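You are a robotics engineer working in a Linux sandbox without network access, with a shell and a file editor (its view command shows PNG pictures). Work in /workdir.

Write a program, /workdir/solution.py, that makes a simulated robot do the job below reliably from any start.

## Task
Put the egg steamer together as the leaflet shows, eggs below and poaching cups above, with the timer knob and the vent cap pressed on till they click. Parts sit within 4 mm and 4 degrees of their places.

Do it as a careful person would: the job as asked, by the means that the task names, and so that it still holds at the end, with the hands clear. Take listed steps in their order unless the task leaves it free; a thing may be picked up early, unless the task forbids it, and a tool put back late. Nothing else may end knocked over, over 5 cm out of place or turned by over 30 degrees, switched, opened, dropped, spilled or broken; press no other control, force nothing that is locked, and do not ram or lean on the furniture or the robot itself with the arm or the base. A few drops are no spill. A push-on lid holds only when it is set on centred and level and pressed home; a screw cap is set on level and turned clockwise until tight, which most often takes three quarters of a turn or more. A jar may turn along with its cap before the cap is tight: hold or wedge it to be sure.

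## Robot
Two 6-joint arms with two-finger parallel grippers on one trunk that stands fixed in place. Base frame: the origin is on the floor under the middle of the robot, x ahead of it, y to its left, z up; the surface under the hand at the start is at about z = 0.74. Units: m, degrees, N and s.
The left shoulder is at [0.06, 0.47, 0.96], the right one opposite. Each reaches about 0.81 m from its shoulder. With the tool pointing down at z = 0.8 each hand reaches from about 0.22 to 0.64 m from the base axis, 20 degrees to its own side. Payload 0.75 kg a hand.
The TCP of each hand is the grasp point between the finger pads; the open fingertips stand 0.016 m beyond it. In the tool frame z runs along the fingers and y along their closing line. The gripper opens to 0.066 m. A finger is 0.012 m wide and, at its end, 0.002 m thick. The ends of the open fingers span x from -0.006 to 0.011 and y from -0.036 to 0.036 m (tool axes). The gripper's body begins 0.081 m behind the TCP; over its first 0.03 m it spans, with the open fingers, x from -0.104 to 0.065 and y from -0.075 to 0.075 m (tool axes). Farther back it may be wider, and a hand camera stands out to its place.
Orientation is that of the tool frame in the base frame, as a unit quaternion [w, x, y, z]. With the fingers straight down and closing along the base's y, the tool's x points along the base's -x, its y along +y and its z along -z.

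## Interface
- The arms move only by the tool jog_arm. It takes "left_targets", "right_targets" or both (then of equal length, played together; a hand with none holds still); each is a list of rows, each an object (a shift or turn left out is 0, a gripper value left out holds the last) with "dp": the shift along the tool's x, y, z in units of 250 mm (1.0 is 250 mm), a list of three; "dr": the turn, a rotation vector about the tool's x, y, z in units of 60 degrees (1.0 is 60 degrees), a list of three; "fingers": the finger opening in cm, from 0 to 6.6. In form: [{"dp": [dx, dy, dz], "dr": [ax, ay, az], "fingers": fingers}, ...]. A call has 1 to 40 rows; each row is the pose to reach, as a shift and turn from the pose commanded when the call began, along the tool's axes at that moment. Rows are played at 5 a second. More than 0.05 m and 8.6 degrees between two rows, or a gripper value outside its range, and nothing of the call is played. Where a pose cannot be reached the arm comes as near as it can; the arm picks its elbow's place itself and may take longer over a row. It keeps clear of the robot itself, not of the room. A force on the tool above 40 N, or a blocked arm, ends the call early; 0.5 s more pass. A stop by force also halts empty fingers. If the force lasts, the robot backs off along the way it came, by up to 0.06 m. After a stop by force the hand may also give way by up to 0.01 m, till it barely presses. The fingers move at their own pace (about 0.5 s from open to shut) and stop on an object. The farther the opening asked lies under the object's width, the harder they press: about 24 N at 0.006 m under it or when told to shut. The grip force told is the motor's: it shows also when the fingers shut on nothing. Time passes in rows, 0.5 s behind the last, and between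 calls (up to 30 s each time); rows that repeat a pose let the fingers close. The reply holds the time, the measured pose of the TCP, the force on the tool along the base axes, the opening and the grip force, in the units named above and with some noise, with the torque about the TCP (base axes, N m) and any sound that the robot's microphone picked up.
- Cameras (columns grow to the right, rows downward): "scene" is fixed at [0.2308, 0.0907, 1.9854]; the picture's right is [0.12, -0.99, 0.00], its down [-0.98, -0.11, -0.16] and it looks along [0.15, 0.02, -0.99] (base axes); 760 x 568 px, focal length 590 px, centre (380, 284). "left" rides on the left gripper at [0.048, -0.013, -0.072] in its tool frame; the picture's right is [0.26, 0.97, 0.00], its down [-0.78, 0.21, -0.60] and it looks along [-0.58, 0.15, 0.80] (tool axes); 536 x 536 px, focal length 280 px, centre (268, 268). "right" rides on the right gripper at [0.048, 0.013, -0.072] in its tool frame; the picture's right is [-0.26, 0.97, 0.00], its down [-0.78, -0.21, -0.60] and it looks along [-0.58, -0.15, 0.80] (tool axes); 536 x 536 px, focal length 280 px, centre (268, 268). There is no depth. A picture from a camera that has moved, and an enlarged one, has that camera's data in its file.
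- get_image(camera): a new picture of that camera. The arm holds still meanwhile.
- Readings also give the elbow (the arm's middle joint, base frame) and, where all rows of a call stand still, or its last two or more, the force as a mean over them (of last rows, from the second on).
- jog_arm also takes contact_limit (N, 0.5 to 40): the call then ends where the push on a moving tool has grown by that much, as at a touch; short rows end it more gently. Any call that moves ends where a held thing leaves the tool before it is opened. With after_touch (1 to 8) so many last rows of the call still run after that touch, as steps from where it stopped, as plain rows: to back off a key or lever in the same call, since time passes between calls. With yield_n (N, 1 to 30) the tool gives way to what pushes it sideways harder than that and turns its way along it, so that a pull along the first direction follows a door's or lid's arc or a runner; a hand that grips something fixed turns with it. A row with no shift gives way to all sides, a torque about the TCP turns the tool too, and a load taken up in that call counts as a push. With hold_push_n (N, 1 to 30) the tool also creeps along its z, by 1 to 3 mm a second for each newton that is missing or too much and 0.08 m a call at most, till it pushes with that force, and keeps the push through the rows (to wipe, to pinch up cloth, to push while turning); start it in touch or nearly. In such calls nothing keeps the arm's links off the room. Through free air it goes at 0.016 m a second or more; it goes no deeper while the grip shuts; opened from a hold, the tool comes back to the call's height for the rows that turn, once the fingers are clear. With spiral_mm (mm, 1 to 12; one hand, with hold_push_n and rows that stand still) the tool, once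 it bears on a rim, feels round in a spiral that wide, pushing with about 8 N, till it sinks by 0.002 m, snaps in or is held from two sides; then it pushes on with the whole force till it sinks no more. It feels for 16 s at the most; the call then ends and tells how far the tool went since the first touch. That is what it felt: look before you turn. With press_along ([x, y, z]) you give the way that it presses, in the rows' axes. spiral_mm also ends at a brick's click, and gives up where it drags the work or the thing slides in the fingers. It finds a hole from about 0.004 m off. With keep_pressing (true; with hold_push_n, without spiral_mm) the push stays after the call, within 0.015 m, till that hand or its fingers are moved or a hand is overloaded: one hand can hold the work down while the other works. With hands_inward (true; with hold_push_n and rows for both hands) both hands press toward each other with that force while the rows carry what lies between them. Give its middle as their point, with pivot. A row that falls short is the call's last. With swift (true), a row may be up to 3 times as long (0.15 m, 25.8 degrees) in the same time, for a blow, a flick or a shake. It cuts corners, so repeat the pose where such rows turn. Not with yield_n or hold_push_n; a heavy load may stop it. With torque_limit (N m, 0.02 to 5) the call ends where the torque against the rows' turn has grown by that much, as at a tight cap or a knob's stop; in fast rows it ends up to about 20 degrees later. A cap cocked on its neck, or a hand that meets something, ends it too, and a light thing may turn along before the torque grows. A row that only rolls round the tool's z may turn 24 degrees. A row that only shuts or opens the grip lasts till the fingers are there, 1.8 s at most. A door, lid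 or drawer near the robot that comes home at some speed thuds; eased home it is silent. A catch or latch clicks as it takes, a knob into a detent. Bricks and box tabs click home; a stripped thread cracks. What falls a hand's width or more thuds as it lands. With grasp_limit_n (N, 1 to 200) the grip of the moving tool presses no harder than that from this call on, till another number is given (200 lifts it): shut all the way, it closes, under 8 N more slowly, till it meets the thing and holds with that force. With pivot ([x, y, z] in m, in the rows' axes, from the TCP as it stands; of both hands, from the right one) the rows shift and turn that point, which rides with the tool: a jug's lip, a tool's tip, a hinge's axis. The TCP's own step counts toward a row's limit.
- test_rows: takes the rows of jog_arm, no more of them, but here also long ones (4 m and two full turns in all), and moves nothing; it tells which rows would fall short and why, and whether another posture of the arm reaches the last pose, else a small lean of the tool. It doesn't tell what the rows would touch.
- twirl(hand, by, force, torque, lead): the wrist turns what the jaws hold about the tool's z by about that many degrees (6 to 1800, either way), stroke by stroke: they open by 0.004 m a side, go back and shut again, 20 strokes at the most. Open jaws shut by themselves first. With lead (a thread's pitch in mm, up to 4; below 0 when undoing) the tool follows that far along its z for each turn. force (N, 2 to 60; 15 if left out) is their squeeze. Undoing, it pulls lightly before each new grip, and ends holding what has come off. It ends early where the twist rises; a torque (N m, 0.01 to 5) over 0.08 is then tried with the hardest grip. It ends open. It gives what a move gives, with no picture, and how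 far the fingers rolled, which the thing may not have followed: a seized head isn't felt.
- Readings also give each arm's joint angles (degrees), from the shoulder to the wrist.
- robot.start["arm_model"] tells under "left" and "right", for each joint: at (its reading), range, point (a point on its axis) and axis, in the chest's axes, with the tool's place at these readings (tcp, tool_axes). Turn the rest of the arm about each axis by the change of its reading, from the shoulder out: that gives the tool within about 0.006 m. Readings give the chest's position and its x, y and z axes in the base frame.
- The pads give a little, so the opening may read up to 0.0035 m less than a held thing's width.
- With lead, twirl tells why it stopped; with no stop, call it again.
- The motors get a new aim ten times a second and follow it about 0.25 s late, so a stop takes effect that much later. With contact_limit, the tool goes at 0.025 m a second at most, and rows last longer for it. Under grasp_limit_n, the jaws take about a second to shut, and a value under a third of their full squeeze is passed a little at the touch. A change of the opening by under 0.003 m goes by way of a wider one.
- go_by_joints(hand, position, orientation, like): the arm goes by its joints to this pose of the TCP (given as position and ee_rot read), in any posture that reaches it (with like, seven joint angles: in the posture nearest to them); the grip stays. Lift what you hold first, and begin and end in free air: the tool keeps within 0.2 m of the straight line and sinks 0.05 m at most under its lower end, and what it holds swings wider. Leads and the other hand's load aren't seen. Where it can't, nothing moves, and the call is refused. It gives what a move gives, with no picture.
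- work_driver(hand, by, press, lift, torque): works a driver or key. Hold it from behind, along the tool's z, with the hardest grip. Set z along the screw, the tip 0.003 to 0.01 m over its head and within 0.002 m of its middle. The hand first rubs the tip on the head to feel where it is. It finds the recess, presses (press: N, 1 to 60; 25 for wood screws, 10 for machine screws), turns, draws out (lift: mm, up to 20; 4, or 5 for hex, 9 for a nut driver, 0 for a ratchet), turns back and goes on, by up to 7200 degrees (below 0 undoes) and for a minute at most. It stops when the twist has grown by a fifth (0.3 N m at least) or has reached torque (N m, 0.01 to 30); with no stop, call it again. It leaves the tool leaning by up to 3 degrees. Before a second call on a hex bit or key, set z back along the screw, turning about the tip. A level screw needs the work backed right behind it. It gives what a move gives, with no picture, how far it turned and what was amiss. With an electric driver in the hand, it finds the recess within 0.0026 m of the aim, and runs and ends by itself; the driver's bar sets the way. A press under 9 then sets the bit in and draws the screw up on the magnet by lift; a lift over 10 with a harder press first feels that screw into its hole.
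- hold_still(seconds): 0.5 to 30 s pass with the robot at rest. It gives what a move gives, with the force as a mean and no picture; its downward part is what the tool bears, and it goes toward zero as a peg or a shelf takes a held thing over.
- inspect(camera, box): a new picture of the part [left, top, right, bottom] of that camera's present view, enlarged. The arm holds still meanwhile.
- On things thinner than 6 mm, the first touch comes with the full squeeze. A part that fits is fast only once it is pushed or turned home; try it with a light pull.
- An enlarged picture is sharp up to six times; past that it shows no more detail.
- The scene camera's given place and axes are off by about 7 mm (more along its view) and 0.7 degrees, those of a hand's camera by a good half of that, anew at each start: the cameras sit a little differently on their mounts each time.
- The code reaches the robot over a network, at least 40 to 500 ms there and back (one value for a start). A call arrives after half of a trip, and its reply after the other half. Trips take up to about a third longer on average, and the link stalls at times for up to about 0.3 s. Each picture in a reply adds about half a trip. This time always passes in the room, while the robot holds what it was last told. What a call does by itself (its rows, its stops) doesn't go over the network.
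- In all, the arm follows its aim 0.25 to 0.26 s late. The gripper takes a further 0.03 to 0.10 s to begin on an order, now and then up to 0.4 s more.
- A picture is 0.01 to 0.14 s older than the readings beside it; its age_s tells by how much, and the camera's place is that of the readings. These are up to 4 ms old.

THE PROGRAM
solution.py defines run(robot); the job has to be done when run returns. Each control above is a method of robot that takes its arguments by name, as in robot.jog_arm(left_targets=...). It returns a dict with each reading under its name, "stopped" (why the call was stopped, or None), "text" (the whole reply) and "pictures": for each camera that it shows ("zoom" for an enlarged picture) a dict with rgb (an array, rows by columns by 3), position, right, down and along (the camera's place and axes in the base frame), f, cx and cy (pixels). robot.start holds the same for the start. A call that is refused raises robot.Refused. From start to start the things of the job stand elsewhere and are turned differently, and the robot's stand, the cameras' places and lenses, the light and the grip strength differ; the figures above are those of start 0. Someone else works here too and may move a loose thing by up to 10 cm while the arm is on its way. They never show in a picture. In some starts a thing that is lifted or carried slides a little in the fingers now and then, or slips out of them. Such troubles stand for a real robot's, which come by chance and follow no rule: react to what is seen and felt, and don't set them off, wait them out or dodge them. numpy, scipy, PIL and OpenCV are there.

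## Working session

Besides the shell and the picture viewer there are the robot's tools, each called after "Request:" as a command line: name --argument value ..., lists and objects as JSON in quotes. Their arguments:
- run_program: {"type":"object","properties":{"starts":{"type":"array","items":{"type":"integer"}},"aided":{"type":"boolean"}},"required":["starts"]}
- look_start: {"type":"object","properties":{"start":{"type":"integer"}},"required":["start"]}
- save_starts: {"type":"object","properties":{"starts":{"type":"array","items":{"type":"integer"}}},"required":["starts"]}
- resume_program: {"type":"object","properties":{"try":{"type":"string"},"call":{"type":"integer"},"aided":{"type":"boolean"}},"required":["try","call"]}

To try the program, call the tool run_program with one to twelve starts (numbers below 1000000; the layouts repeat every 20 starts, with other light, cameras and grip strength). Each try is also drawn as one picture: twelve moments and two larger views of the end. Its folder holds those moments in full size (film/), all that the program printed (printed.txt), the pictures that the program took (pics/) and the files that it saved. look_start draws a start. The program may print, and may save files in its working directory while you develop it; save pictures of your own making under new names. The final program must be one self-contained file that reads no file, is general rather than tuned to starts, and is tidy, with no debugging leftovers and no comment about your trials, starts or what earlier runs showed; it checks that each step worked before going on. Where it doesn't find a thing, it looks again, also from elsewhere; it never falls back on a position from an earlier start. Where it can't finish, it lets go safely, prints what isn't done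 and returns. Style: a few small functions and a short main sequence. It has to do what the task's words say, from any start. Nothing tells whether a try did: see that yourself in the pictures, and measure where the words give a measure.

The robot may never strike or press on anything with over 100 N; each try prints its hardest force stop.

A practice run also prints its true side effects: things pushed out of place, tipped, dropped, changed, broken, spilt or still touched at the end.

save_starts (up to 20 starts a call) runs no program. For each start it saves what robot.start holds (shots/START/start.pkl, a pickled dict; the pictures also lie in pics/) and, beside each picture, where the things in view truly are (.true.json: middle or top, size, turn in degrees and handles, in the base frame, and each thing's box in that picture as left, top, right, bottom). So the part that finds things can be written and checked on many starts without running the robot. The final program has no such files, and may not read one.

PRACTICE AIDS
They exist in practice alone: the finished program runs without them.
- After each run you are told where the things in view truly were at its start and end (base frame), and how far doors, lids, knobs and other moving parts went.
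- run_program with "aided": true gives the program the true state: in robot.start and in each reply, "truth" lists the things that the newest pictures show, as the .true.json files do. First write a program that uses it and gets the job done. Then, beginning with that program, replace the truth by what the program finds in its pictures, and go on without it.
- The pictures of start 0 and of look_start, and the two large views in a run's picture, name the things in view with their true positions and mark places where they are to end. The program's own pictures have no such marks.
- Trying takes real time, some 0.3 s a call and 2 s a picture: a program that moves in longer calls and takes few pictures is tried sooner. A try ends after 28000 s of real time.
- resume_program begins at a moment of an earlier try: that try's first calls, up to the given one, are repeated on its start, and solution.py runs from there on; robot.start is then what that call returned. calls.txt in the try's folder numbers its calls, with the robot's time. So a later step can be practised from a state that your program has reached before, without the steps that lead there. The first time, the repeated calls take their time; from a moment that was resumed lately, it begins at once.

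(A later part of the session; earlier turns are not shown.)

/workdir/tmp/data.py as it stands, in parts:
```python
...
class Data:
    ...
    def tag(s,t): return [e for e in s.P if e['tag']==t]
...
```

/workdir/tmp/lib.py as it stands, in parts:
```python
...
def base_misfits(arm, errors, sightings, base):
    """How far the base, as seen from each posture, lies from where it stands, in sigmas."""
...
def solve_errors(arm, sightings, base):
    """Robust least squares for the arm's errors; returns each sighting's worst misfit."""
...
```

```bash
cd /workdir && cat dev/e_arm.py dev/f_room.py
```

```text
# ---------------------------------------------------------------- the arms

UPPER_ARM, FOREARM, HAND = np.array([60.0, 0, 300]), 300.0, 199.7
JOINT_AXES = (2, 1, 1, 2, 1, 2)
LINK_WEIGHTS = ((1, 7.7, (20, 0, 240)), (2, 3.1, (0, 0, 105)), (3, 4.0, (0, 0, -49)), (4, 1.1, (0, 0, 47)),
                (5, 6.9, (-10, 0, -105)))
GIVE = np.array([0.3, 0.17, 0.107, 0.5, 0.5, 0.5])  # degrees per N m
FRICTION = np.array([0.26, 0.17, 0.5, 0.18, 0.15, 0.33])  # degrees of command that do not move a joint
LOAD_FRICTION = np.array([0, 0.073, 0, 0, 0, 0])
OPEN = 66.0
# Sigmas of an arm's errors: joint zeros, pose of its foot, pose of its camera, bending under weight.
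ERROR_SPREAD = np.array([2, 1, 1, 3, 3, 3, 12, 12, 3, 0.2, 0.2, 0.01, 4, 4, 4, 0.5, 0.5, 0.5, 0.03, 0.05, 0.3, 0.3])


class Setback(Exception):
    """A step did not go as planned."""


class Arm:
    """One arm: its kinematics, its calibration, and moves that make up for sag and friction."""

    def __init__(self, robot, side):
        self.robot, self.side = robot, side
        model = robot.start["arm_model"][side]
        self.foot = shift(1000 * (np.array(robot.start["chest position"]) + model["point"][1]))
        self.outward = np.sign(self.foot[1, 3])
        self.signs = np.array([-self.outward, 1, 1, -self.outward, 1, -self.outward])
        self.errors = np.zeros(len(ERROR_SPREAD))
        self.command = None
        self.load = self.grasp = self.other = None
        self.read(robot.start)
        self.mount = inv(self.links(self.joints)[-1]) @ View(robot.start["pictures"][side]).told

    def links(self, q):
        steps = (self.foot @ rot_z(q[0]), rot_y(q[1]), shift(UPPER_ARM) @ rot_y(q[2]),
                 shift(0, 0, FOREARM) @ rot_z(q[3]), rot_y(q[4]), rot_z(q[5]) @ shift(0, 0, HAND))
        return list(itertools.accumulate(steps, np.matmul))

    def rates(self, q, point=(0, 0, 0)):
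        """Shift and turn of a point of the hand for one degree of each joint."""
        links = np.array(self.links(q))
        axes = links[np.arange(6), :3, JOINT_AXES]
        return np.c_[np.radians(np.cross(axes, apply(links[-1], point) - links[:, :3, 3])), axes].T

    def weight_torques(self, q):
        links = np.array(self.links(q))
        axes = links[np.arange(6), :3, JOINT_AXES]
        torques = np.zeros(6)
        for link, weight, centre in LINK_WEIGHTS:
            lever = apply(links[link], centre) - links[:, :3, 3]
            torques[:link + 1] += weight * (lever[:, 0] * axes[:, 1] - lever[:, 1] * axes[:, 0])[:link + 1] / 1000
        return torques

    def deviation(self, q, errors):
        return errors[:6] + np.r_[0, errors[18:], 0] * self.weight_torques(q)

    def stand(self, errors):
        return self.foot @ from_twist(errors[6:12])

    def tool(self, q=None, errors=None):
        """The true pose of the tool at these joint readings."""
        q, errors = self.joints if q is None else q, self.errors if errors is None else errors
        return self.stand(errors) @ inv(self.foot) @ self.links(q + self.deviation(q, errors))[-1]

    def lens(self, errors=None):
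        """The camera's pose in the tool frame."""
        return self.mount @ from_twist((self.errors if errors is None else errors)[12:18])

    def postures(self, poses):
        """Joint readings for many tool poses, bending aside; the elbow is NaN out of reach."""
        poses = inv(self.stand(self.errors)) @ poses
        wrist = poses[..., :3, 3] - HAND * poses[..., :3, 2]
        out, upper, crook = np.hypot(wrist[..., 0], wrist[..., 1]), norm(UPPER_ARM), np.arctan2(*UPPER_ARM[::2])
        cosine = (out ** 2 + wrist[..., 2] ** 2 - upper ** 2 - FOREARM ** 2) / (2 * upper * FOREARM)
        bend = np.arccos(np.clip(cosine, -1, 1))
        lean = np.arctan2(out, wrist[..., 2]) - np.arctan2(FOREARM * np.sin(bend), upper + FOREARM * np.cos(bend))
        waist, pitch = np.arctan2(wrist[..., 1], wrist[..., 0]), lean + bend
        ahead, left = polar(1, np.degrees(waist)), polar(1, np.degrees(waist) + 90)
        sine, cos = np.sin(pitch)[..., None], np.cos(pitch)[..., None]
        hand = np.stack([ahead * cos - UP * sine, left, ahead * sine + UP * cos], -2) @ poses[..., :3, :3]
        return np.degrees(np.stack([
            waist, lean - crook, np.where(cosine > 1, np.nan, bend + crook),
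            np.arctan2(hand[..., 1, 2], hand[..., 0, 2]), np.arccos(np.clip(hand[..., 2, 2], -1, 1)),
            np.arctan2(hand[..., 2, 1], -hand[..., 2, 0])], -1)) - self.errors[:6]

    def posture(self, pose):
        q = self.postures(pose)
        if not within_limits(q, 0):
            raise Setback("a pose is out of reach")
        return q + self.errors[:6] - self.deviation(q, self.errors)

    def read(self, reply):
        """Takes a reply's readings; the pose sharpens the rounded joint angles."""
        q = np.delete(reply[self.side + "_joint angles"], 2) * self.signs
        told = shift(1000 * np.array(reply[self.side + "_position"]))
        told[:3, :3] = Rotation.from_quat(np.roll(reply[self.side + "_ee_rot"], -1)).as_matrix()
        own = self.links(q)[-1]
        weights = np.repeat([0.25, 0.75], 3)
        miss = weights * np.r_[(told - own)[:3, 3], to_twist(told @ inv(own))[3:]]
        rates = weights[:, None] * self.rates(q)
        self.joints = q + np.linalg.solve(rates.T @ rates + np.eye(6), rates.T @ miss)
        self.opening = 1000 * reply[self.side + "_gripper_width"]
        self.reply = reply

    def call(self, control, **arguments):
        try:
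            reply = control(**arguments)
        except self.robot.Refused as refusal:
            raise Setback(str(refusal)) from refusal
        self.read(reply)
        self.other.read(reply)
        if self.load:
            self.load.pose = self.tool() @ self.grasp
        if reply["stopped"]:
            self.command = None
            raise Setback(reply["stopped"])

    def go_by_joints(self, q):
        """A move through free air that also makes the commanded pose known."""
        pose = self.links(q + self.lead(q, 0))[-1]
        self.call(self.robot.go_by_joints, hand=self.side, position=(pose[:3, 3] / 1000).tolist(),
                  orientation=np.roll(Rotation.from_matrix(pose[:3, :3]).as_quat(), 1).tolist(),
                  like=np.insert(q * self.signs, 2, 0).tolist())
        self.command = pose

    def commanded(self):
        """The commanded pose; after a stop it can only be guessed."""
        return self.links(self.joints + self.lead(self.joints, 0))[-1] if self.command is None else self.command

    def send(self, poses, opening=None, **options):
        """Plays commanded poses as rows."""
        track = [self.commanded()]
        for pose in poses:
            count = int(span(track[-1], pose, 49, 8.5)) + 1
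            track += [between(track[-1], pose, (k + 1) / count) for k in range(count)]
        for first in range(0, len(track) - 1, 40):
            twists = [to_twist(inv(track[first]) @ pose).round(6) for pose in track[first + 1:first + 41]]
            rows = [{"dp": (t[:3] / 250).tolist(), "dr": (t[3:] / 60).tolist()} for t in twists]
            if opening is not None:
                rows[0]["fingers"] = float(np.clip(opening, 0, OPEN)) / 10
            self.call(self.robot.jog_arm, **{self.side + "_targets": rows}, **options)
            self.command = None if self.command is None else track[first + len(rows)]

    def lead(self, q, way):
        """How far the command has to lie ahead of joints that move this way (-1, 0 or 1 each)."""
        torques = self.weight_torques(q)
        return way * (FRICTION + LOAD_FRICTION * np.abs(torques)) - GIVE * torques

    def commands(self, path):
        """The commanded poses that take the joints through these postures."""
        poses, last, way = [], self.joints, np.zeros(6)
        for q in path:
            moving = np.abs(q - last) > 0.02
            way = np.where(moving, np.sign(q - last), way)
            last = np.where(moving, q, last)
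            poses.append(self.links(q + self.lead(q, way))[-1])
        return poses

    def follow(self, path, opening=None):
        self.send(self.commands([*path, path[-1]]), opening)
        if np.abs(self.joints - path[-1]).max() > 4:
            self.command = None
            raise Setback("the arm did not get where it was sent")

    def sweep(self, start, end, pace=38):
        """Postures from one to another, easing in and out."""
        poses = [self.links(q)[-1] for q in np.linspace(start, end, 6)]
        count = int(1.57 * 5 * max(span(a, b, pace, 8.2) for a, b in zip(poses, poses[1:]))) + 1
        return [start + (end - start) * share for share in eased(count)]

    def straight(self, pose, pace=20):
        """Postures along a straight line, easing in and out."""
        start = self.tool()
        count = int(1.5 * span(start, pose, pace, 6)) + 1
        return [self.posture(between(start, pose, share)) for share in eased(count)]

    def glide(self, pose, pace=20, opening=None):
        self.follow(self.straight(pose, pace), opening)

    def run_in(self, pose):
        """A way down to a pose that takes up each joint's slack: its first posture and its commands.

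        The commands share one orientation, as pure shifts land the same way each time and turns do not.
        """
        goal = self.posture(pose)
        elbow = 1 if goal[2] > self.posture(shift(0, 0, 1) @ pose)[2] else -1
        way = np.array([1, 1, elbow, -1, -1, 1])
        back = self.rates(goal, (0, 0, -HAND))[:3] @ (way * [-0.25, 0.2 * elbow - 0.8, -0.8, 0, 0, 0])
        last = self.links(goal + self.lead(goal, way))[-1]
        return (self.posture(shift(back) @ pose) - way * [0, 0.1, 0.1, 0.7, 0.9, 0.7],
                [shift(back * share) @ last for share in (1, 0.5, 0.15, 0, 0)])

    def land(self, pose, point, tolerance, opening=None):
        """Comes down until a point of the hand is where it would be at this tool pose, ready to sink on."""
        fix = np.zeros(3)
        for attempt in range(5):
            first, poses = self.run_in(pose)
            lead_up = self.commands(self.straight(self.tool(first), 12))
            self.send([shift(fix) @ each for each in lead_up + poses], opening)
            miss = apply(pose, point) - apply(self.tool(), point)
            if norm(miss * [1, 1, 0.3]) < tolerance * (1 + 0.25 * attempt):
                return
            fix += 0.9 * miss
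            if norm(fix * [1, 1, 0.5]) > 7:
                break
        raise Setback("the hand does not settle")

    def push(self, offset, pace=4):
        """Shifts the command without turning it."""
        start = self.commanded()
        count = int(norm(offset) / pace) + 1
        self.send([shift(offset * min((k + 1) / count, 1)) @ start for k in range(count + 1)])

    def sink_to(self, pose):
        self.push(UP * (pose - self.tool())[2, 3])

    def give(self, force, point):
        """How far the command has to shift for a blocked point of the hand to push with this force."""
        rates = self.rates(self.joints, point)[:3]
        return rates @ (GIVE * np.degrees(rates.T @ force) / 1000)

    def grip(self, opening):
        self.send([self.commanded()] * 2, opening)

    def bodies(self):
        """The arm's (shape, pose) pairs."""
        links = self.stand(self.errors) @ inv(self.foot) @ self.links(self.joints + self.errors[:6])
        return [(hand_shape(round(self.opening)), self.tool()), (LINK_SHAPE, links[2]),
                (LINK_SHAPE, links[1] @ swing(UP, UPPER_ARM))]


def span(a, b, length, angle):
    """The step between two poses in units of a length or an angle, whichever counts more."""
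    step = to_twist(inv(a) @ b)
    return max(norm(step[:3]) / length, norm(step[3:]) / angle)


def within_limits(q, margin=1.0):
    low = np.array([-100, -60, 17, -150, 6, -173]) + margin * np.array([0, 0, 7, 50, 12, 8])
    high = np.array([100, 70.5, 162, 150, 124, 173]) - margin * np.array([0, 1.5, 8, 50, 8, 8])
    camera_clear = (q[..., 4] < 108 - 8 * margin) | (np.abs(q[..., 5]) < 130 - 8 * margin)
    return ((q > low) & (q < high)).all(-1) & camera_clear


# ---------------------------------------------------------------- things, gaps and routes

PARK = np.array([38.0, 10, 98, -56, 109, 0])


class Thing:
    def __init__(self, kind, pose):
        self.kind, self.shape, self.pose = kind, SHAPES[kind], pose
        self.seat = None
        self.score = 0

    @property
    def middle(self):
        return apply(self.pose, [0, 0, MIDDLE[self.kind]])

    @property
    def skin(self):
        return apply(self.pose, self.shape.skin)


def without(things, *left_out):
    return [thing for thing in things if thing not in left_out]


def gaps(poses, points, things, far=20.0):
    """For each pose, the gaps from points that ride on it to each thing and, last, to the table."""
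    poses = np.asarray(poses)
    cloud = points @ poses[:, :3, :3].swapaxes(1, 2) + poses[:, None, :3, 3]
    found = np.full((len(poses), len(things) + 1), far)
    found[:, -1] = np.minimum(cloud[..., 2].min(1) - TABLE, far)
    owners, cloud = np.repeat(np.arange(len(poses)), len(points)), cloud.reshape(-1, 3)
    x, y, z = cloud.T.copy()
    for k, thing in enumerate(things):
        skin = thing.skin
        low, high = skin.min(0) - far, skin.max(0) + far
        near = np.flatnonzero((z < high[2]) & (x > low[0]) & (x < high[0]) & (y > low[1]) & (y < high[1]))
        if len(near):
            np.minimum.at(found[:, k], owners[near], thing.shape.distance(apply(inv(thing.pose), cloud[near])))
    return found


def raised(arm, q, height):
    """The posture with the tool lifted to at least this height, drawn in where the arm is too short."""
    pose = arm.tool(q)
    if height <= pose[2, 3]:
        return q
    pose = shift(0, 0, height - pose[2, 3]) @ pose
    inward = unit((arm.foot - pose)[:3, 3] * [1, 1, 0])
    choices = arm.postures(np.array([shift(inward * step) @ pose for step in range(0, 150, 3)]))
    return choices[np.argmax(choices[:, 2] > min(q[2], 30))]


def travel(arm, goal, things, opening=None):
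    """Takes the hand and its load to a posture, no higher than it takes to clear everything."""
    points = hand_shape(round(arm.opening)).skin
    if arm.load:
        points = np.vstack([points, apply(arm.grasp, arm.load.shape.skin)])
    obstacles, routes = without(things, arm.load), []
    for height in TABLE + np.arange(60, 400, 30):
        corners = [arm.joints, raised(arm, arm.joints, height), raised(arm, goal, height), goal]
        if not within_limits(np.array(corners[1:]), -0.1).all():
            continue
        up, across, down = (gaps([arm.tool(q) for q in subdivided(leg, [2, 2, 3, 6, 6, 10])], points, obstacles).min(1)
                            for leg in zip(corners, corners[1:]))
        routes.append((min(up.min() - min(up[0], 12) + 1.5, across.min() - 18, down.min() - min(down[-1], 12) + 1.5), corners))
        if routes[-1][0] > 0:
            break
    spare, corners = max(routes, key=lambda route: route[0], default=(-99, None))
    if spare < -9:
        raise Setback("there is no free way")
    path = [q for a, b in zip(corners, corners[1:]) if np.abs(a - b).max() > 0.5
            for q in arm.sweep(a, b, 30 if arm.load else 42)]
    arm.follow(path or [goal], opening)


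def park(arm, things):
    posture = PARK * np.where([1, 0, 0, 1, 0, 1], arm.outward, 1)
    if np.abs(arm.joints - posture).max() > 3:
        travel(arm, posture, things)
```

```bash
cd /workdir && cat dev/x7.py tmp/data.py tmp/c1.py tmp/ed.py tmp/mont.py tmp/truth.py; ls runs; ls runs/010_start25
```

```text
import pickle,time
np.set_printoptions(precision=2,suppress=True,linewidth=200)
OUT=open('out.txt','w');LOG=[]
def say(*a): print(*a,file=OUT,flush=True)
KIND={'steamer base':'base','egg rack':'rack','brown egg':'egg','steam ring':'ring','poaching tier':'tier','poaching cup':'cup','domed lid':'lid','water beaker':'beaker','vent cap':'cap'}
def run(robot):
    arms=[Arm(robot,s) for s in('left','right')];arms[0].other,arms[1].other=arms[::-1]
    eyes=Eyes(robot,arms);ov=eyes.view;last={}
    class Spy:
        def inspect(s,**k): last['r']=robot.inspect(**k);return last['r']
        def get_image(s,**k): last['r']=robot.get_image(**k);return last['r']
    eyes.robot=Spy()
    def view(camera,points=None,tag=''):
        v=ov(camera,points)
        if v is not None:
            p,=last['r']['pictures'].values()
            LOG.append(dict(pic={k:x for k,x in p.items() if k!='rgb'},cam=camera,pose=v.pose,tag=tag,truth=last['r'].get('truth'),q=[a.joints for a in arms],errors=[a.errors for a in arms],opening=[a.opening for a in arms]))
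        return v
    eyes.view=view
    guess=[Thing('lid',shift(x,y,750)) for x in(300,450,600) for y in range(-600,601,150)]
    for a in arms: a.go_by_joints(a.joints)
    for a in sorted(arms,key=lambda a:-a.tool()[1,3]*a.outward): park(a,guess)
    say('parked',arms[0].reply['time'])
    view('scene',tag='whole');T=last['r']['truth']
    for y in(-400,0,400): view('scene',np.array([(x,y+dy,z) for x in(215,750) for dy in(-270,270) for z in(740,800)],float),'tile')
    t,=[t for t in T if 'base' in t['name']];base=Thing('base',shift(t['centre'][0]*1000,t['centre'][1]*1000,740)@rot_z(t['yaw'])@shift(-35.5,0,0));true=base.pose
    v=view('scene',ball(apply(base.pose,[35,0,40]),170),'base');f=Fit('base',base.pose,[v],[20,20,12,1,1,2]).search(35,5)
    eye=eyes.scene[:3,3];fix=moved(np.eye(4),to_twist(swing(f.pose[:3,2],UP)),eye);fix=shift(0,0,740-(fix@f.pose)[2,3])@fix
    eyes.scene=fix@eyes.scene;base.pose=fix@f.pose;G=base.pose@inv(true);say('base',f.score,f.departure(),to_twist(inv(true)@base.pose))
    things=[base,Thing('leaflet',shift(base.middle[0]+95,0,740))]+[Thing('lid',G@shift(t['centre'][0]*1000,t['centre'][1]*1000,750)) for t in T if 'lid' in t['name']]
    global solve_errors,sight_base
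    os_,ob=solve_errors,sight_base
    def solve_errors(arm,s,b): t0=time.process_time();w=os_(arm,s,b);say('  ',w.round(1),round(time.process_time()-t0,1),arm.reply['time']);LOG[-1]['seen']=s[-1][1];return w
    for a in arms:
        try: calibrate(eyes,a,base,things)
        except Setback as e: say('SETBACK',e)
        say(a.side,a.errors,a.reply['time'])
    for a in arms: view(a.side,tag='whole')
    view('scene',tag='whole2');T=last['r']['truth']
    for t in T:
        k=KIND.get(t['name'])
        if k and k!='base':
            for c in('scene','left','right'):
                if view(c,ball(apply(G,np.array(t['centre'])*1000),SHAPES[k].radius+25),'part') is not None: LOG[-1]['of']=t
    LOG.append(dict(gauge=G,base=base.pose,scene=eyes.scene,start={k:v for k,v in robot.start.items()}))
    pickle.dump(LOG,open('log.pkl','wb'))
import pickle,sys,time,glob,os
os.system('cat /workdir/dev/[a-w]_*.py > /workdir/tmp/lib.py') if not os.environ.get('NOCAT') else 0
from lib import *
import lib
from mont import mont
np.set_printoptions(precision=1,suppress=True,linewidth=200)
KIND={'steamer base':'base','egg rack':'rack','brown egg':'egg','steam ring':'ring','poaching tier':'tier','poaching cup':'cup','domed lid':'lid','water beaker':'beaker','vent cap':'cap'}
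HALF={'rack':31,'egg':28.5,'ring':30,'tier':28,'cup':15,'lid':46.5,'beaker':30,'cap':8,'knob':10}
class Data:
    def __init__(s,n):
        run=sorted(glob.glob(f'/workdir/runs/01[01]_start{n}'))[0];L=pickle.load(open(run+'/log.pkl','rb'));s.end=L[-1];s.P=L[:-1];s.start=s.end['start']
        fs=sorted(glob.glob(run+'/pics/*.png'),key=lambda f:int(f.split('/')[-1].split('_')[0]))[3:];assert len(fs)==len(s.P)
        for e,f in zip(s.P,fs): e['file']=f
        s.arms=[Arm(s,x) for x in('left','right')];s.G=s.end['gauge'];s.base=Thing('base',s.end['base'])
        s.truth=[dict(t,kind=KIND[t['name']],c=apply(s.G,np.array(t['centre'])*1000)) for t in s.tag('whole2')[0]['truth'] if t['name'] in KIND]
    def tag(s,t): return [e for e in s.P if e['tag']==t]
    def view(s,e):
        v=View(dict(e['pic'],rgb=cv2.imread(e['file'])[:,:,::-1]))
        for a,q,er,o in zip(s.arms,e['q'],s.P[-1]['errors'],e['opening']):
            a.joints,a.errors,a.opening=q,er,o
            if a.side==e['cam']: v.pose=a.tool()@a.lens();v.blockers.append((fingers_shape(round(o)),a.tool()))
            else: v.blockers+=a.bodies()
        if e['cam']=='scene': v.pose=s.end['scene']
        return v
def draw(v,items,gain=1):
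    im=np.uint8(np.clip((v.rgb-8)*gain,0,255))[:,:,::-1].copy()
    for kind,pose,*o in items:
        rows=v.visible(SHAPES[kind],pose,*o)
        for p in v.project(apply(pose,rows[:,:3])): cv2.circle(im,tuple(np.int32(p*16)),12,(0,255,0),-1,cv2.LINE_AA,4)
    return im
from data import *
ims=[];lab=[]
for n in(20,24,25):
    d=Data(n)
    for e in d.tag(''):
        if 'seen' not in e: print(n,e['cam'],'none');ims.append(draw(d.view(e),[]));lab.append(n);continue
        v=d.view(e);f=Fit('base',v.pose@e['seen'],[v],[9]*6).refine(2)
        if n==25 and e['cam']=='right' or f.score<.55: print(n,e['cam'],round(f.score,2),to_twist(inv(d.base.pose)@e['pose']@e['seen']))
        if f.score<.5: ims.append(draw(v,[('base',f.pose)]));lab.append(n)
print(d.P[-1]['errors'])
mont(ims,'/workdir/tmp/a.png',4,380,lab)
import os
os.chdir('/workdir/dev')
def sub(f,a,b):
    s=open(f).read();assert s.count(a)==1,(f,a,s.count(a));open(f,'w').write(s.replace(a,b))
def cut(f,a,b,new):
    s=open(f).read();i=s.index(a);j=s.index(b,i+1) if b else len(s);open(f,'w').write(s[:i]+new+s[j:])
import sys,cv2,numpy as np
def mont(ims,out,cols=2,w=None,labels=None):
    ims=[cv2.imread(f) if isinstance(f,str) else f for f in ims]
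    if w: ims=[cv2.resize(i,(w,int(i.shape[0]*w/i.shape[1])),interpolation=cv2.INTER_AREA if w<i.shape[1] else cv2.INTER_CUBIC) for i in ims]
    H=max(i.shape[0] for i in ims);W=max(i.shape[1] for i in ims)
    rows=(len(ims)+cols-1)//cols
    M=np.zeros((H*rows,W*cols,3),np.uint8)
    for k,i in enumerate(ims):
        i=i.copy()
        if labels: cv2.putText(i,str(labels[k]),(3,14),0,0.5,(0,255,255),1)
        M[k//cols*H:k//cols*H+i.shape[0],k%cols*W:k%cols*W+i.shape[1]]=i
    cv2.imwrite(out,M)
if __name__=='__main__':
    fs=sys.argv[4:]
    mont(fs,sys.argv[1],int(sys.argv[2]),int(sys.argv[3]) or None,[f.split('/')[-1][:-4] for f in fs])
import json,glob
import numpy as np
def truth(i):
    out=[]
    for c in ['scene','left','right']:
        for t in json.load(open(f'/workdir/shots/{i}/pics/000_{c}.true.json'))['things']:
            if not any(o['name']==t['name'] and o['centre']==t['centre'] for o in out): out.append(t)
    return out
if __name__=='__main__':
    import collections
    D=collections.defaultdict(list)
    for i in range(20):
        for t in truth(i): D[t['name']].append((i,t))
    for n in D:
        print('==',n,set(tuple(t['size']) for i,t in D[n]), set(k for i,t in D[n] for k in t))
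        print('; '.join(f"{i}:{round(t['centre'][0]*1000)},{round(t['centre'][1]*1000)},{round(t['centre'][2]*1000)} y{int(t['yaw'])} t{t['tilt']}" for i,t in D[n]))
002_start2
003_start10
003_start2
004_start10
005_start10
006_start10
007_start10
007_start2
008_start10
009_start10
010_start20
010_start21
010_start22
010_start23
010_start24
010_start25
010_start26
010_start27
010_start28
010_start29
010_start30
010_start31
calls.txt
film
film.png
log.pkl
out.txt
pics
printed.txt
solution.py
```

View /workdir/start0/pics/000_scene.png

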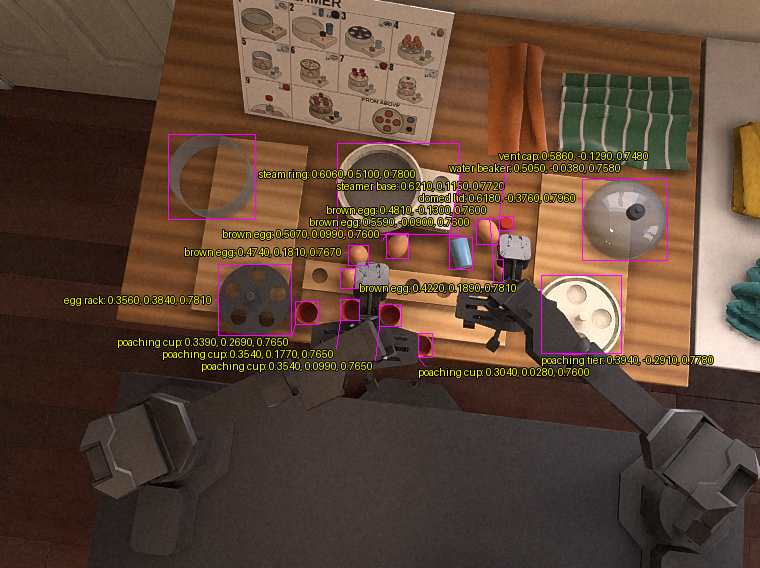

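```bash
cd /workdir && cat runs/010_start25/out.txt; for i in 20 21 22 23 24 26 27 28 29 30 31; do grep -E "^(base|left|right)" runs/010_start$i/out.txt; done; cd tmp && python c1.py
```

```text
parked 11.5
base 0.7596840653855323 [ 1.63  7.02 -2.08  0.06 -0.23  0.29] [-5.84 -2.77  0.   -0.    0.    0.29]
   [0.1] 0.0 17.6
   [0.3 0.3] 0.0 21.2
   [0.3 0.2 0.2] 0.1 24.7
   [0.3 0.3 0.2 0.2] 0.0 31.9
   [0.4 0.4 0.4 0.6 0.4] 0.1 35.8
   [0.4 0.4 0.4 0.6 0.7 0.4] 0.1 39.8
   [0.3 0.3 0.4 0.5 0.8 0.4 0.4] 0.1 43.6
   [0.4 0.3 0.4 0.5 0.9 0.4 0.4 0.5] 0.1 46.7
   [0.4 0.2 0.4 0.5 1.  0.4 0.4 0.5 0.3] 0.1 59.0
   [0.3 0.2 0.4 0.5 1.2 0.4 0.4 0.5 0.5 0.7] 0.1 62.5
   [0.3 0.2 0.3 0.7 1.2 0.4 0.4 0.5 0.5 0.7 0.5] 0.1 67.2
   [0.4 0.3 0.3 0.7 1.3 0.2 0.5 0.4 0.3 0.6 0.5 0.4] 0.1 75.6
left [-0.27  0.03  0.04  1.78  0.33 -0.66 -3.19  2.21  0.28  0.15 -0.12 -0.    0.62 -2.65  1.29 -0.78  0.32  0.21  0.    0.02  0.03  0.01] 75.6
   [0.2] 0.0 83.1
   [1.2 1.5] 0.1 89.4
   [10.6  0.7  0.5] 0.1 95.6
   [7.6 0.6 3.7 1. ] 0.1 102.8
   [8.8 0.6 1.9 2.4 9.2] 0.1 105.7
   [10.4  1.2  0.5  6.1  5.4  5.5] 0.1 110.7
   [14.3  8.   1.5 10.2  1.1  2.1  0.7] 0.2 114.7
   [15.7 11.   1.9 12.3  0.8  1.3  0.7  5.8] 0.2 133.7
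   [16.  10.9  2.4 12.7  1.1  1.1  0.5  5.4  7.9] 0.1 136.9
   [15.   9.8  1.5 12.1  0.8  1.8  0.7  5.7  8.3  4. ] 0.2 142.8
   [15.4 10.2  1.8 12.4  0.8  1.5  0.7  5.6  8.2  4.3  6.8] 0.1 154.0
SETBACK the right hand's camera does not see the base where it should
right [ -4.3    0.17  -0.17  -1.45  -0.17  -4.86 -47.82  53.43  -0.46  -0.2   -0.06  -0.    -1.56  -2.2    3.96  -0.22   0.14  -0.04   0.    -0.01  -0.     0.04] 154.0
base 0.7337965789561784 [  0.03 -17.    14.5   -0.25   0.13  -1.36] [12.    3.53  0.   -0.    0.   -1.36]
left [-1.74 -0.37 -0.28  2.47  2.15 -2.6  14.46 -4.73 -0.13  0.23  0.39 -0.   -2.18  1.65  6.58  0.14 -0.08 -0.12  0.01  0.02  0.15  0.04] 72.3
right [-1.08  0.15  0.48  0.4   1.04  0.98 -2.94 -3.13  0.45  0.05 -0.25 -0.    5.15  2.74  4.66  0.04  0.01 -0.04  0.   -0.01 -0.1  -0.1 ] 148.5
base 0.7414844113422471 [ 8.51  0.33  1.92 -0.2  -0.39 -0.17] [-5.36 -1.09  0.    0.    0.   -0.17]
left [ 0.53 -0.17  0.01 -1.65  0.86  0.23  1.26  6.89  0.17 -0.11  0.06  0.    1.95 -1.44  0.55 -0.09  0.02 -0.01  0.01 -0.01  0.06  0.  ] 75.4
right [-0.51 -0.07  0.3   1.53 -0.34 -2.27 -0.62  4.36 -0.04  0.18  0.   -0.    0.61 -2.21 -6.11  0.25 -0.23 -0.26  0.    0.   -0.14 -0.12] 154.6
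base 0.7529149915205616 [  9.41 -15.8    3.19  -0.44  -0.59  -0.15] [ 6.92 -2.67  0.    0.    0.   -0.15]
left [-0.34 -0.16 -0.16  0.27 -1.96  0.73 -8.62 -4.73  0.63  0.04  0.15 -0.   -0.73  0.48  2.76 -0.62 -0.    0.04  0.01  0.01  0.09  0.08] 75.3
right [-0.29  0.1  -0.23  0.3   1.61  3.   -0.02 -5.59 -0.14  0.07  0.04 -0.    1.22 -1.84 -1.99 -0.14 -0.27 -0.12  0.01 -0.   -0.09  0.  ] 148.1
base 0.7551476383932488 [10.86 10.11  7.02  0.35 -0.75 -0.26] [-3.44 -3.57  0.   -0.    0.   -0.26]
left [ 0.2   0.2   0.07 -1.37  0.28  1.51 -1.07  7.19  0.56  0.02 -0.19  0.   -2.79 -1.81 -7.91 -0.33 -0.07  0.04  0.   -0.01 -0.12 -0.03] 79.4
right [ 0.49  0.34  0.1  -2.66  0.89 -2.8  -2.69  8.98  0.13 -0.1  -0.36  0.    4.73  0.91 -3.24  0.38 -0.06 -0.22 -0.    0.03 -0.   -0.09] 153.1
base 0.7349179068997415 [ 2.89 -2.89 10.69 -0.15 -0.32  0.15] [-0.97 -4.67  0.    0.    0.    0.15]
left [ 0.75 -0.2  -0.65 -2.27  0.38 -0.5  -6.52  2.72 -0.11 -0.17  0.43  0.   -1.03  0.25 -1.19 -0.13  0.04  0.03  0.01  0.    0.04  0.03] 74.6
right [-1.01  0.09  0.32  3.   -0.32  2.35 -4.21 -1.49  0.25  0.18 -0.22 -0.    2.14  1.29 -0.14  0.33 -0.02  0.03  0.   -0.01 -0.09  0.02] 144.2
base 0.7431517766456202 [27.29 -9.63  8.51 -0.41 -0.99  0.06] [-2.53 -0.44  0.   -0.    0.    0.06]
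left [-1.08 -0.31 -0.18  2.22  1.17 -0.11  9.38  1.75 -0.54  0.19  0.22 -0.   -2.45  1.4   0.35  0.06  0.21  0.19  0.   -0.    0.06  0.03] 92.5
right [-0.22  0.22  0.28 -0.79 -2.72  1.25 -8.24  4.45  1.08  0.04 -0.29 -0.    2.51  4.   -2.94  0.54  0.22  0.17  0.   -0.02  0.03 -0.1 ] 170.1
base 0.7227906586607914 [-16.11   4.11   2.04   0.07   0.59   0.21] [-2.65 -4.14  0.    0.    0.    0.21]
left [ 0.7  -0.17  0.13 -1.53  0.45 -2.39 -4.6   2.21  0.64 -0.06  0.11  0.    1.6   1.04 -1.2  -0.4   0.24  0.07  0.   -0.02  0.07 -0.  ] 75.0
right [-0.19 -0.18  0.24  1.2  -1.85 -1.53 -8.25 -0.09  0.2   0.03  0.07 -0.   -1.71  0.67 -4.9   0.11 -0.1  -0.1   0.    0.   -0.06  0.04] 144.7
base 0.7316039370254999 [-7.6  -5.37 -3.09 -0.27  0.18  0.16] [ 0.26 -4.16  0.   -0.    0.    0.16]
left [-0.8  -0.03 -0.03  3.12  0.41 -3.93 -4.04 -4.34  0.39  0.3  -0.04 -0.    1.44 -3.07 -1.    0.57 -0.12 -0.25  0.    0.01  0.    0.04] 76.8
right [-0.13 -0.27  0.28  0.9   0.94 -0.52  1.76 -2.2   0.11  0.09  0.12 -0.   -1.5  -4.92 -7.    0.47 -0.33 -0.24  0.   -0.   -0.05 -0.09] 154.7
base 0.7790437670939468 [ 4.82 10.68  9.42  0.48 -0.6   0.24] [-1.25 -7.02  0.   -0.    0.    0.24]
left [-0.71 -0.32  0.11  2.95  2.69 -2.99 -0.17 -2.39  0.35  0.1   0.14 -0.    0.45  3.22  4.89  0.01  0.09 -0.05  0.02  0.02  0.03 -0.06] 78.1
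right [  0.56  -0.33  -0.35  -1.04  -0.95  -1.36 -10.24   0.61  -1.24   0.07   0.45   0.     3.45  -0.9    5.11  -0.22   0.29   0.11   0.01  -0.02   0.15   0.08] 165.5
base 0.7535444217181705 [11.04  0.12 12.2   0.06 -0.62 -0.15] [ 1.37 -3.79  0.   -0.    0.   -0.15]
left [ -1.28  -0.15   0.06   3.2   -2.7    0.4  -10.75  -1.35   0.79   0.09   0.07  -0.    -1.19   2.13   4.61   0.15  -0.18  -0.1    0.01   0.     0.1    0.  ] 78.3
right [-0.67 -0.04 -0.1   1.47 -0.07 -0.72 -6.36 -1.59 -0.43  0.14  0.11 -0.    2.68  3.99 10.08 -0.16 -0.03 -0.09  0.   -0.01 -0.09  0.03] 152.0
base 0.7305587867769533 [-4.33 -6.86  9.27 -0.28 -0.33  0.44] [  0.75 -11.     0.     0.     0.     0.44]
left [-0.06 -0.35 -0.29 -0.03  1.89  4.72 -5.51 -0.76  0.18 -0.07  0.45 -0.   -6.57  1.3   6.06  0.11  0.08  0.33  0.01  0.01  0.13  0.04] 79.2
right [ 0.22  0.22 -0.01 -0.86  0.43 -1.4  -9.61 -0.37  0.01 -0.04 -0.22  0.    2.11  0.15 -0.38  0.05 -0.   -0.09  0.01 -0.01 -0.    0.05] 151.6
20 left 0.47 [-1.5  2.8  7.7  2.8 -2.8 -0.2]
20 right 0.54 [ 0.5 -3.3 -4.3  0.  -0.4  0.3]
20 right 0.54 [-3.2 -2.5 -0.7 -0.1  0.   0. ]
24 right 0.53 [ 7.   9.1 -0.5  2.4 -3.1  0.4]
25 right 0.54 [13.9 -3.6  1.7 -2.8  2.3  1.5]
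25 right none
25 right 0.52 [  0.3 -25.7 -24.6  -6.3  -2.5   2.6]
25 right 0.55 [-0.7  2.   0.8  0.5  0.8 -1.5]
25 right 0.55 [-7.8 -1.7 -1.8 -0.5 -0.   1. ]
25 right 0.57 [ 1.   1.4  0.1 -0.2 -0.3 -1.2]
25 right 0.62 [-0.  -0.8  0.5 -0.7 -0.1 -0.8]
25 right 0.58 [ 0.8  0.2  0.1 -0.3  0.1 -0.6]
25 right 0.58 [-0.7  0.2  0.7 -0.   0.1 -0.8]
25 right 0.59 [-0.5  0.2  0.4  0.1  0.1 -1. ]
25 right 0.63 [ 0.6 -0.6 -0.8 -0.1 -0.1  0.6]
25 right 0.54 [ 0.2 -2.5 -0.4 -0.2 -0.1 -0.8]
[array([-0.3,  0. ,  0. ,  1.8,  0.3, -0.7, -3.2,  2.2,  0.3,  0.1, -0.1, -0. ,  0.6, -2.6,  1.3, -0.8,  0.3,  0.2,  0. ,  0. ,  0. ,  0. ]), array([ -4.3,   0.2,  -0.2,  -1.5,  -0.2,  -4.9, -47.8,  53.4,  -0.5,  -0.2,  -0.1,  -0. ,  -1.6,  -2.2,   4. ,  -0.2,   0.1,  -0. ,   0. ,  -0. ,  -0. ,   0. ])]
```

View /workdir/tmp/a.png

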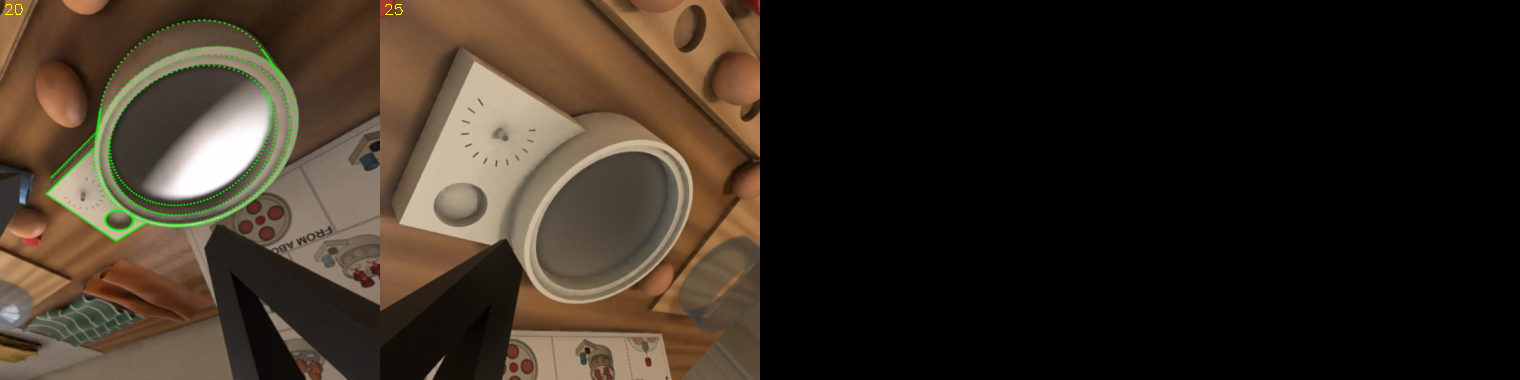

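```bash
cd /workdir/tmp && cat > c2.py <<'E'
from data import *
for n in range(20,32):
    d=Data(n);seen={}
    first={}
    for i,e in enumerate(d.P):
        for t in e['truth'] or []:
            key=(t['name'],)
            seen.setdefault(t['name'],{}).setdefault(tuple(t['centre']),i)
    for k,v in seen.items():
        lim={'brown egg':5,'poaching cup':4}.get(k,1)
        if len(v)>lim: print(n,k,v)
E
python c2.py; cat ../runs/010_start25/printed.txt | tail -5
```

```text
(no output)
```

```bash
cd /workdir/tmp && cat > c3.py <<'E'
from data import *
d=Data(25);arm=d.arms[1]
E=[e for e in d.tag('') if e['cam']=='right']
S=[(e['q'][1],e['seen']) for e in E if 'seen' in e]
for drop in (0,2):
    arm.errors=np.zeros(22)
    for _ in range(3): w=solve_errors(arm,S[drop:],d.base)
    print(drop,w,arm.errors)
    print(base_misfits(arm,arm.errors,S,d.base).reshape(-1,6))
for e in E: print(e['q'][1])
E
python c3.py
```

```text
0 [15.4 10.2  1.8 12.4  0.8  1.5  0.7  5.6  8.2  4.3  6.8] [ -4.3   0.2  -0.2  -1.5  -0.2  -4.9 -47.8  53.4  -0.5  -0.2  -0.1  -0.   -1.6  -2.2   4.   -0.2   0.1  -0.    0.   -0.   -0.    0. ]
[[-2.   1.5  0.4 -1.4 -1.8 15.4]
 [-1.9 -1.6 -0.2 -2.4 -1.6 10.2]
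 [ 0.2  0.2 -0.   0.  -0.4  1.8]
 [ 0.3 -1.8 -0.2 -0.6  0.3 12.4]
 [-0.1  0.3  0.3 -0.7 -0.   0.8]
 [ 0.3 -0.1 -0.4 -0.2  0.6 -1.5]
 [-0.5 -0.2 -0.   0.5  0.7 -0.5]
 [-1.4 -0.5 -1.1  1.4  0.7 -5.6]
 [-1.2 -0.1 -0.6  0.4  1.1 -8.2]
 [ 1.5 -0.7  0.1 -0.2 -0.9  4.3]
 [-2.8 -2.6 -0.8 -1.3 -0.2 -6.8]]
2 [ 2.  12.6  1.   1.3  0.7  5.5  8.   4.6  6.6] [ -4.3   0.2  -0.2  -1.5  -0.2  -4.9 -47.5  53.2  -0.6  -0.2  -0.1  -0.   -1.6  -2.1   3.8  -0.2   0.1  -0.    0.   -0.   -0.    0.1]
[[-2.   1.3  0.4 -1.5 -1.8 15.6]
 [-1.9 -1.8 -0.2 -2.5 -1.6 10.5]
 [ 0.3  0.2 -0.  -0.  -0.5  2. ]
 [ 0.4 -1.9 -0.3 -0.5  0.3 12.6]
 [-0.1  0.4  0.3 -0.7 -0.1  1. ]
 [ 0.3 -0.1 -0.4 -0.2  0.6 -1.3]
 [-0.4 -0.3 -0.   0.5  0.7 -0.3]
 [-1.4 -0.6 -1.2  1.5  0.6 -5.5]
 [-1.1 -0.2 -0.6  0.5  1.1 -8. ]
 [ 1.7 -0.6  0.2 -0.4 -1.   4.6]
 [-2.7 -2.6 -0.8 -1.3 -0.1 -6.6]]
[52.1 36.5 57.5 -4.6 62.6 12.5]
[ 26.3  47.   36.1  35.5  92.9 -19.1]
[ 23.2  26.1  85.5  56.4  53.6 -30.3]
[ 72.1  30.2  68.1 -51.7  78.3   2.3]
[ 72.9  51.6  34.5 -47.4  75.  135.9]
[ 56.7  28.   89.5 -37.5  19.5 147.1]
[ 31.2  35.   41.8  11.9  73.2 160. ]
[ 21.5  25.3  99.2  94.4  31.3 101. ]
[  72.    53.7   37.9  -57.2   70.1 -136.5]
[  59.    15.4   98.2  -82.1   24.4 -138. ]
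[  32.8   24.    87.1   29.4   24.8 -149.5]
[-38.   10.   98.1  56.  109.2  -0.3]
```

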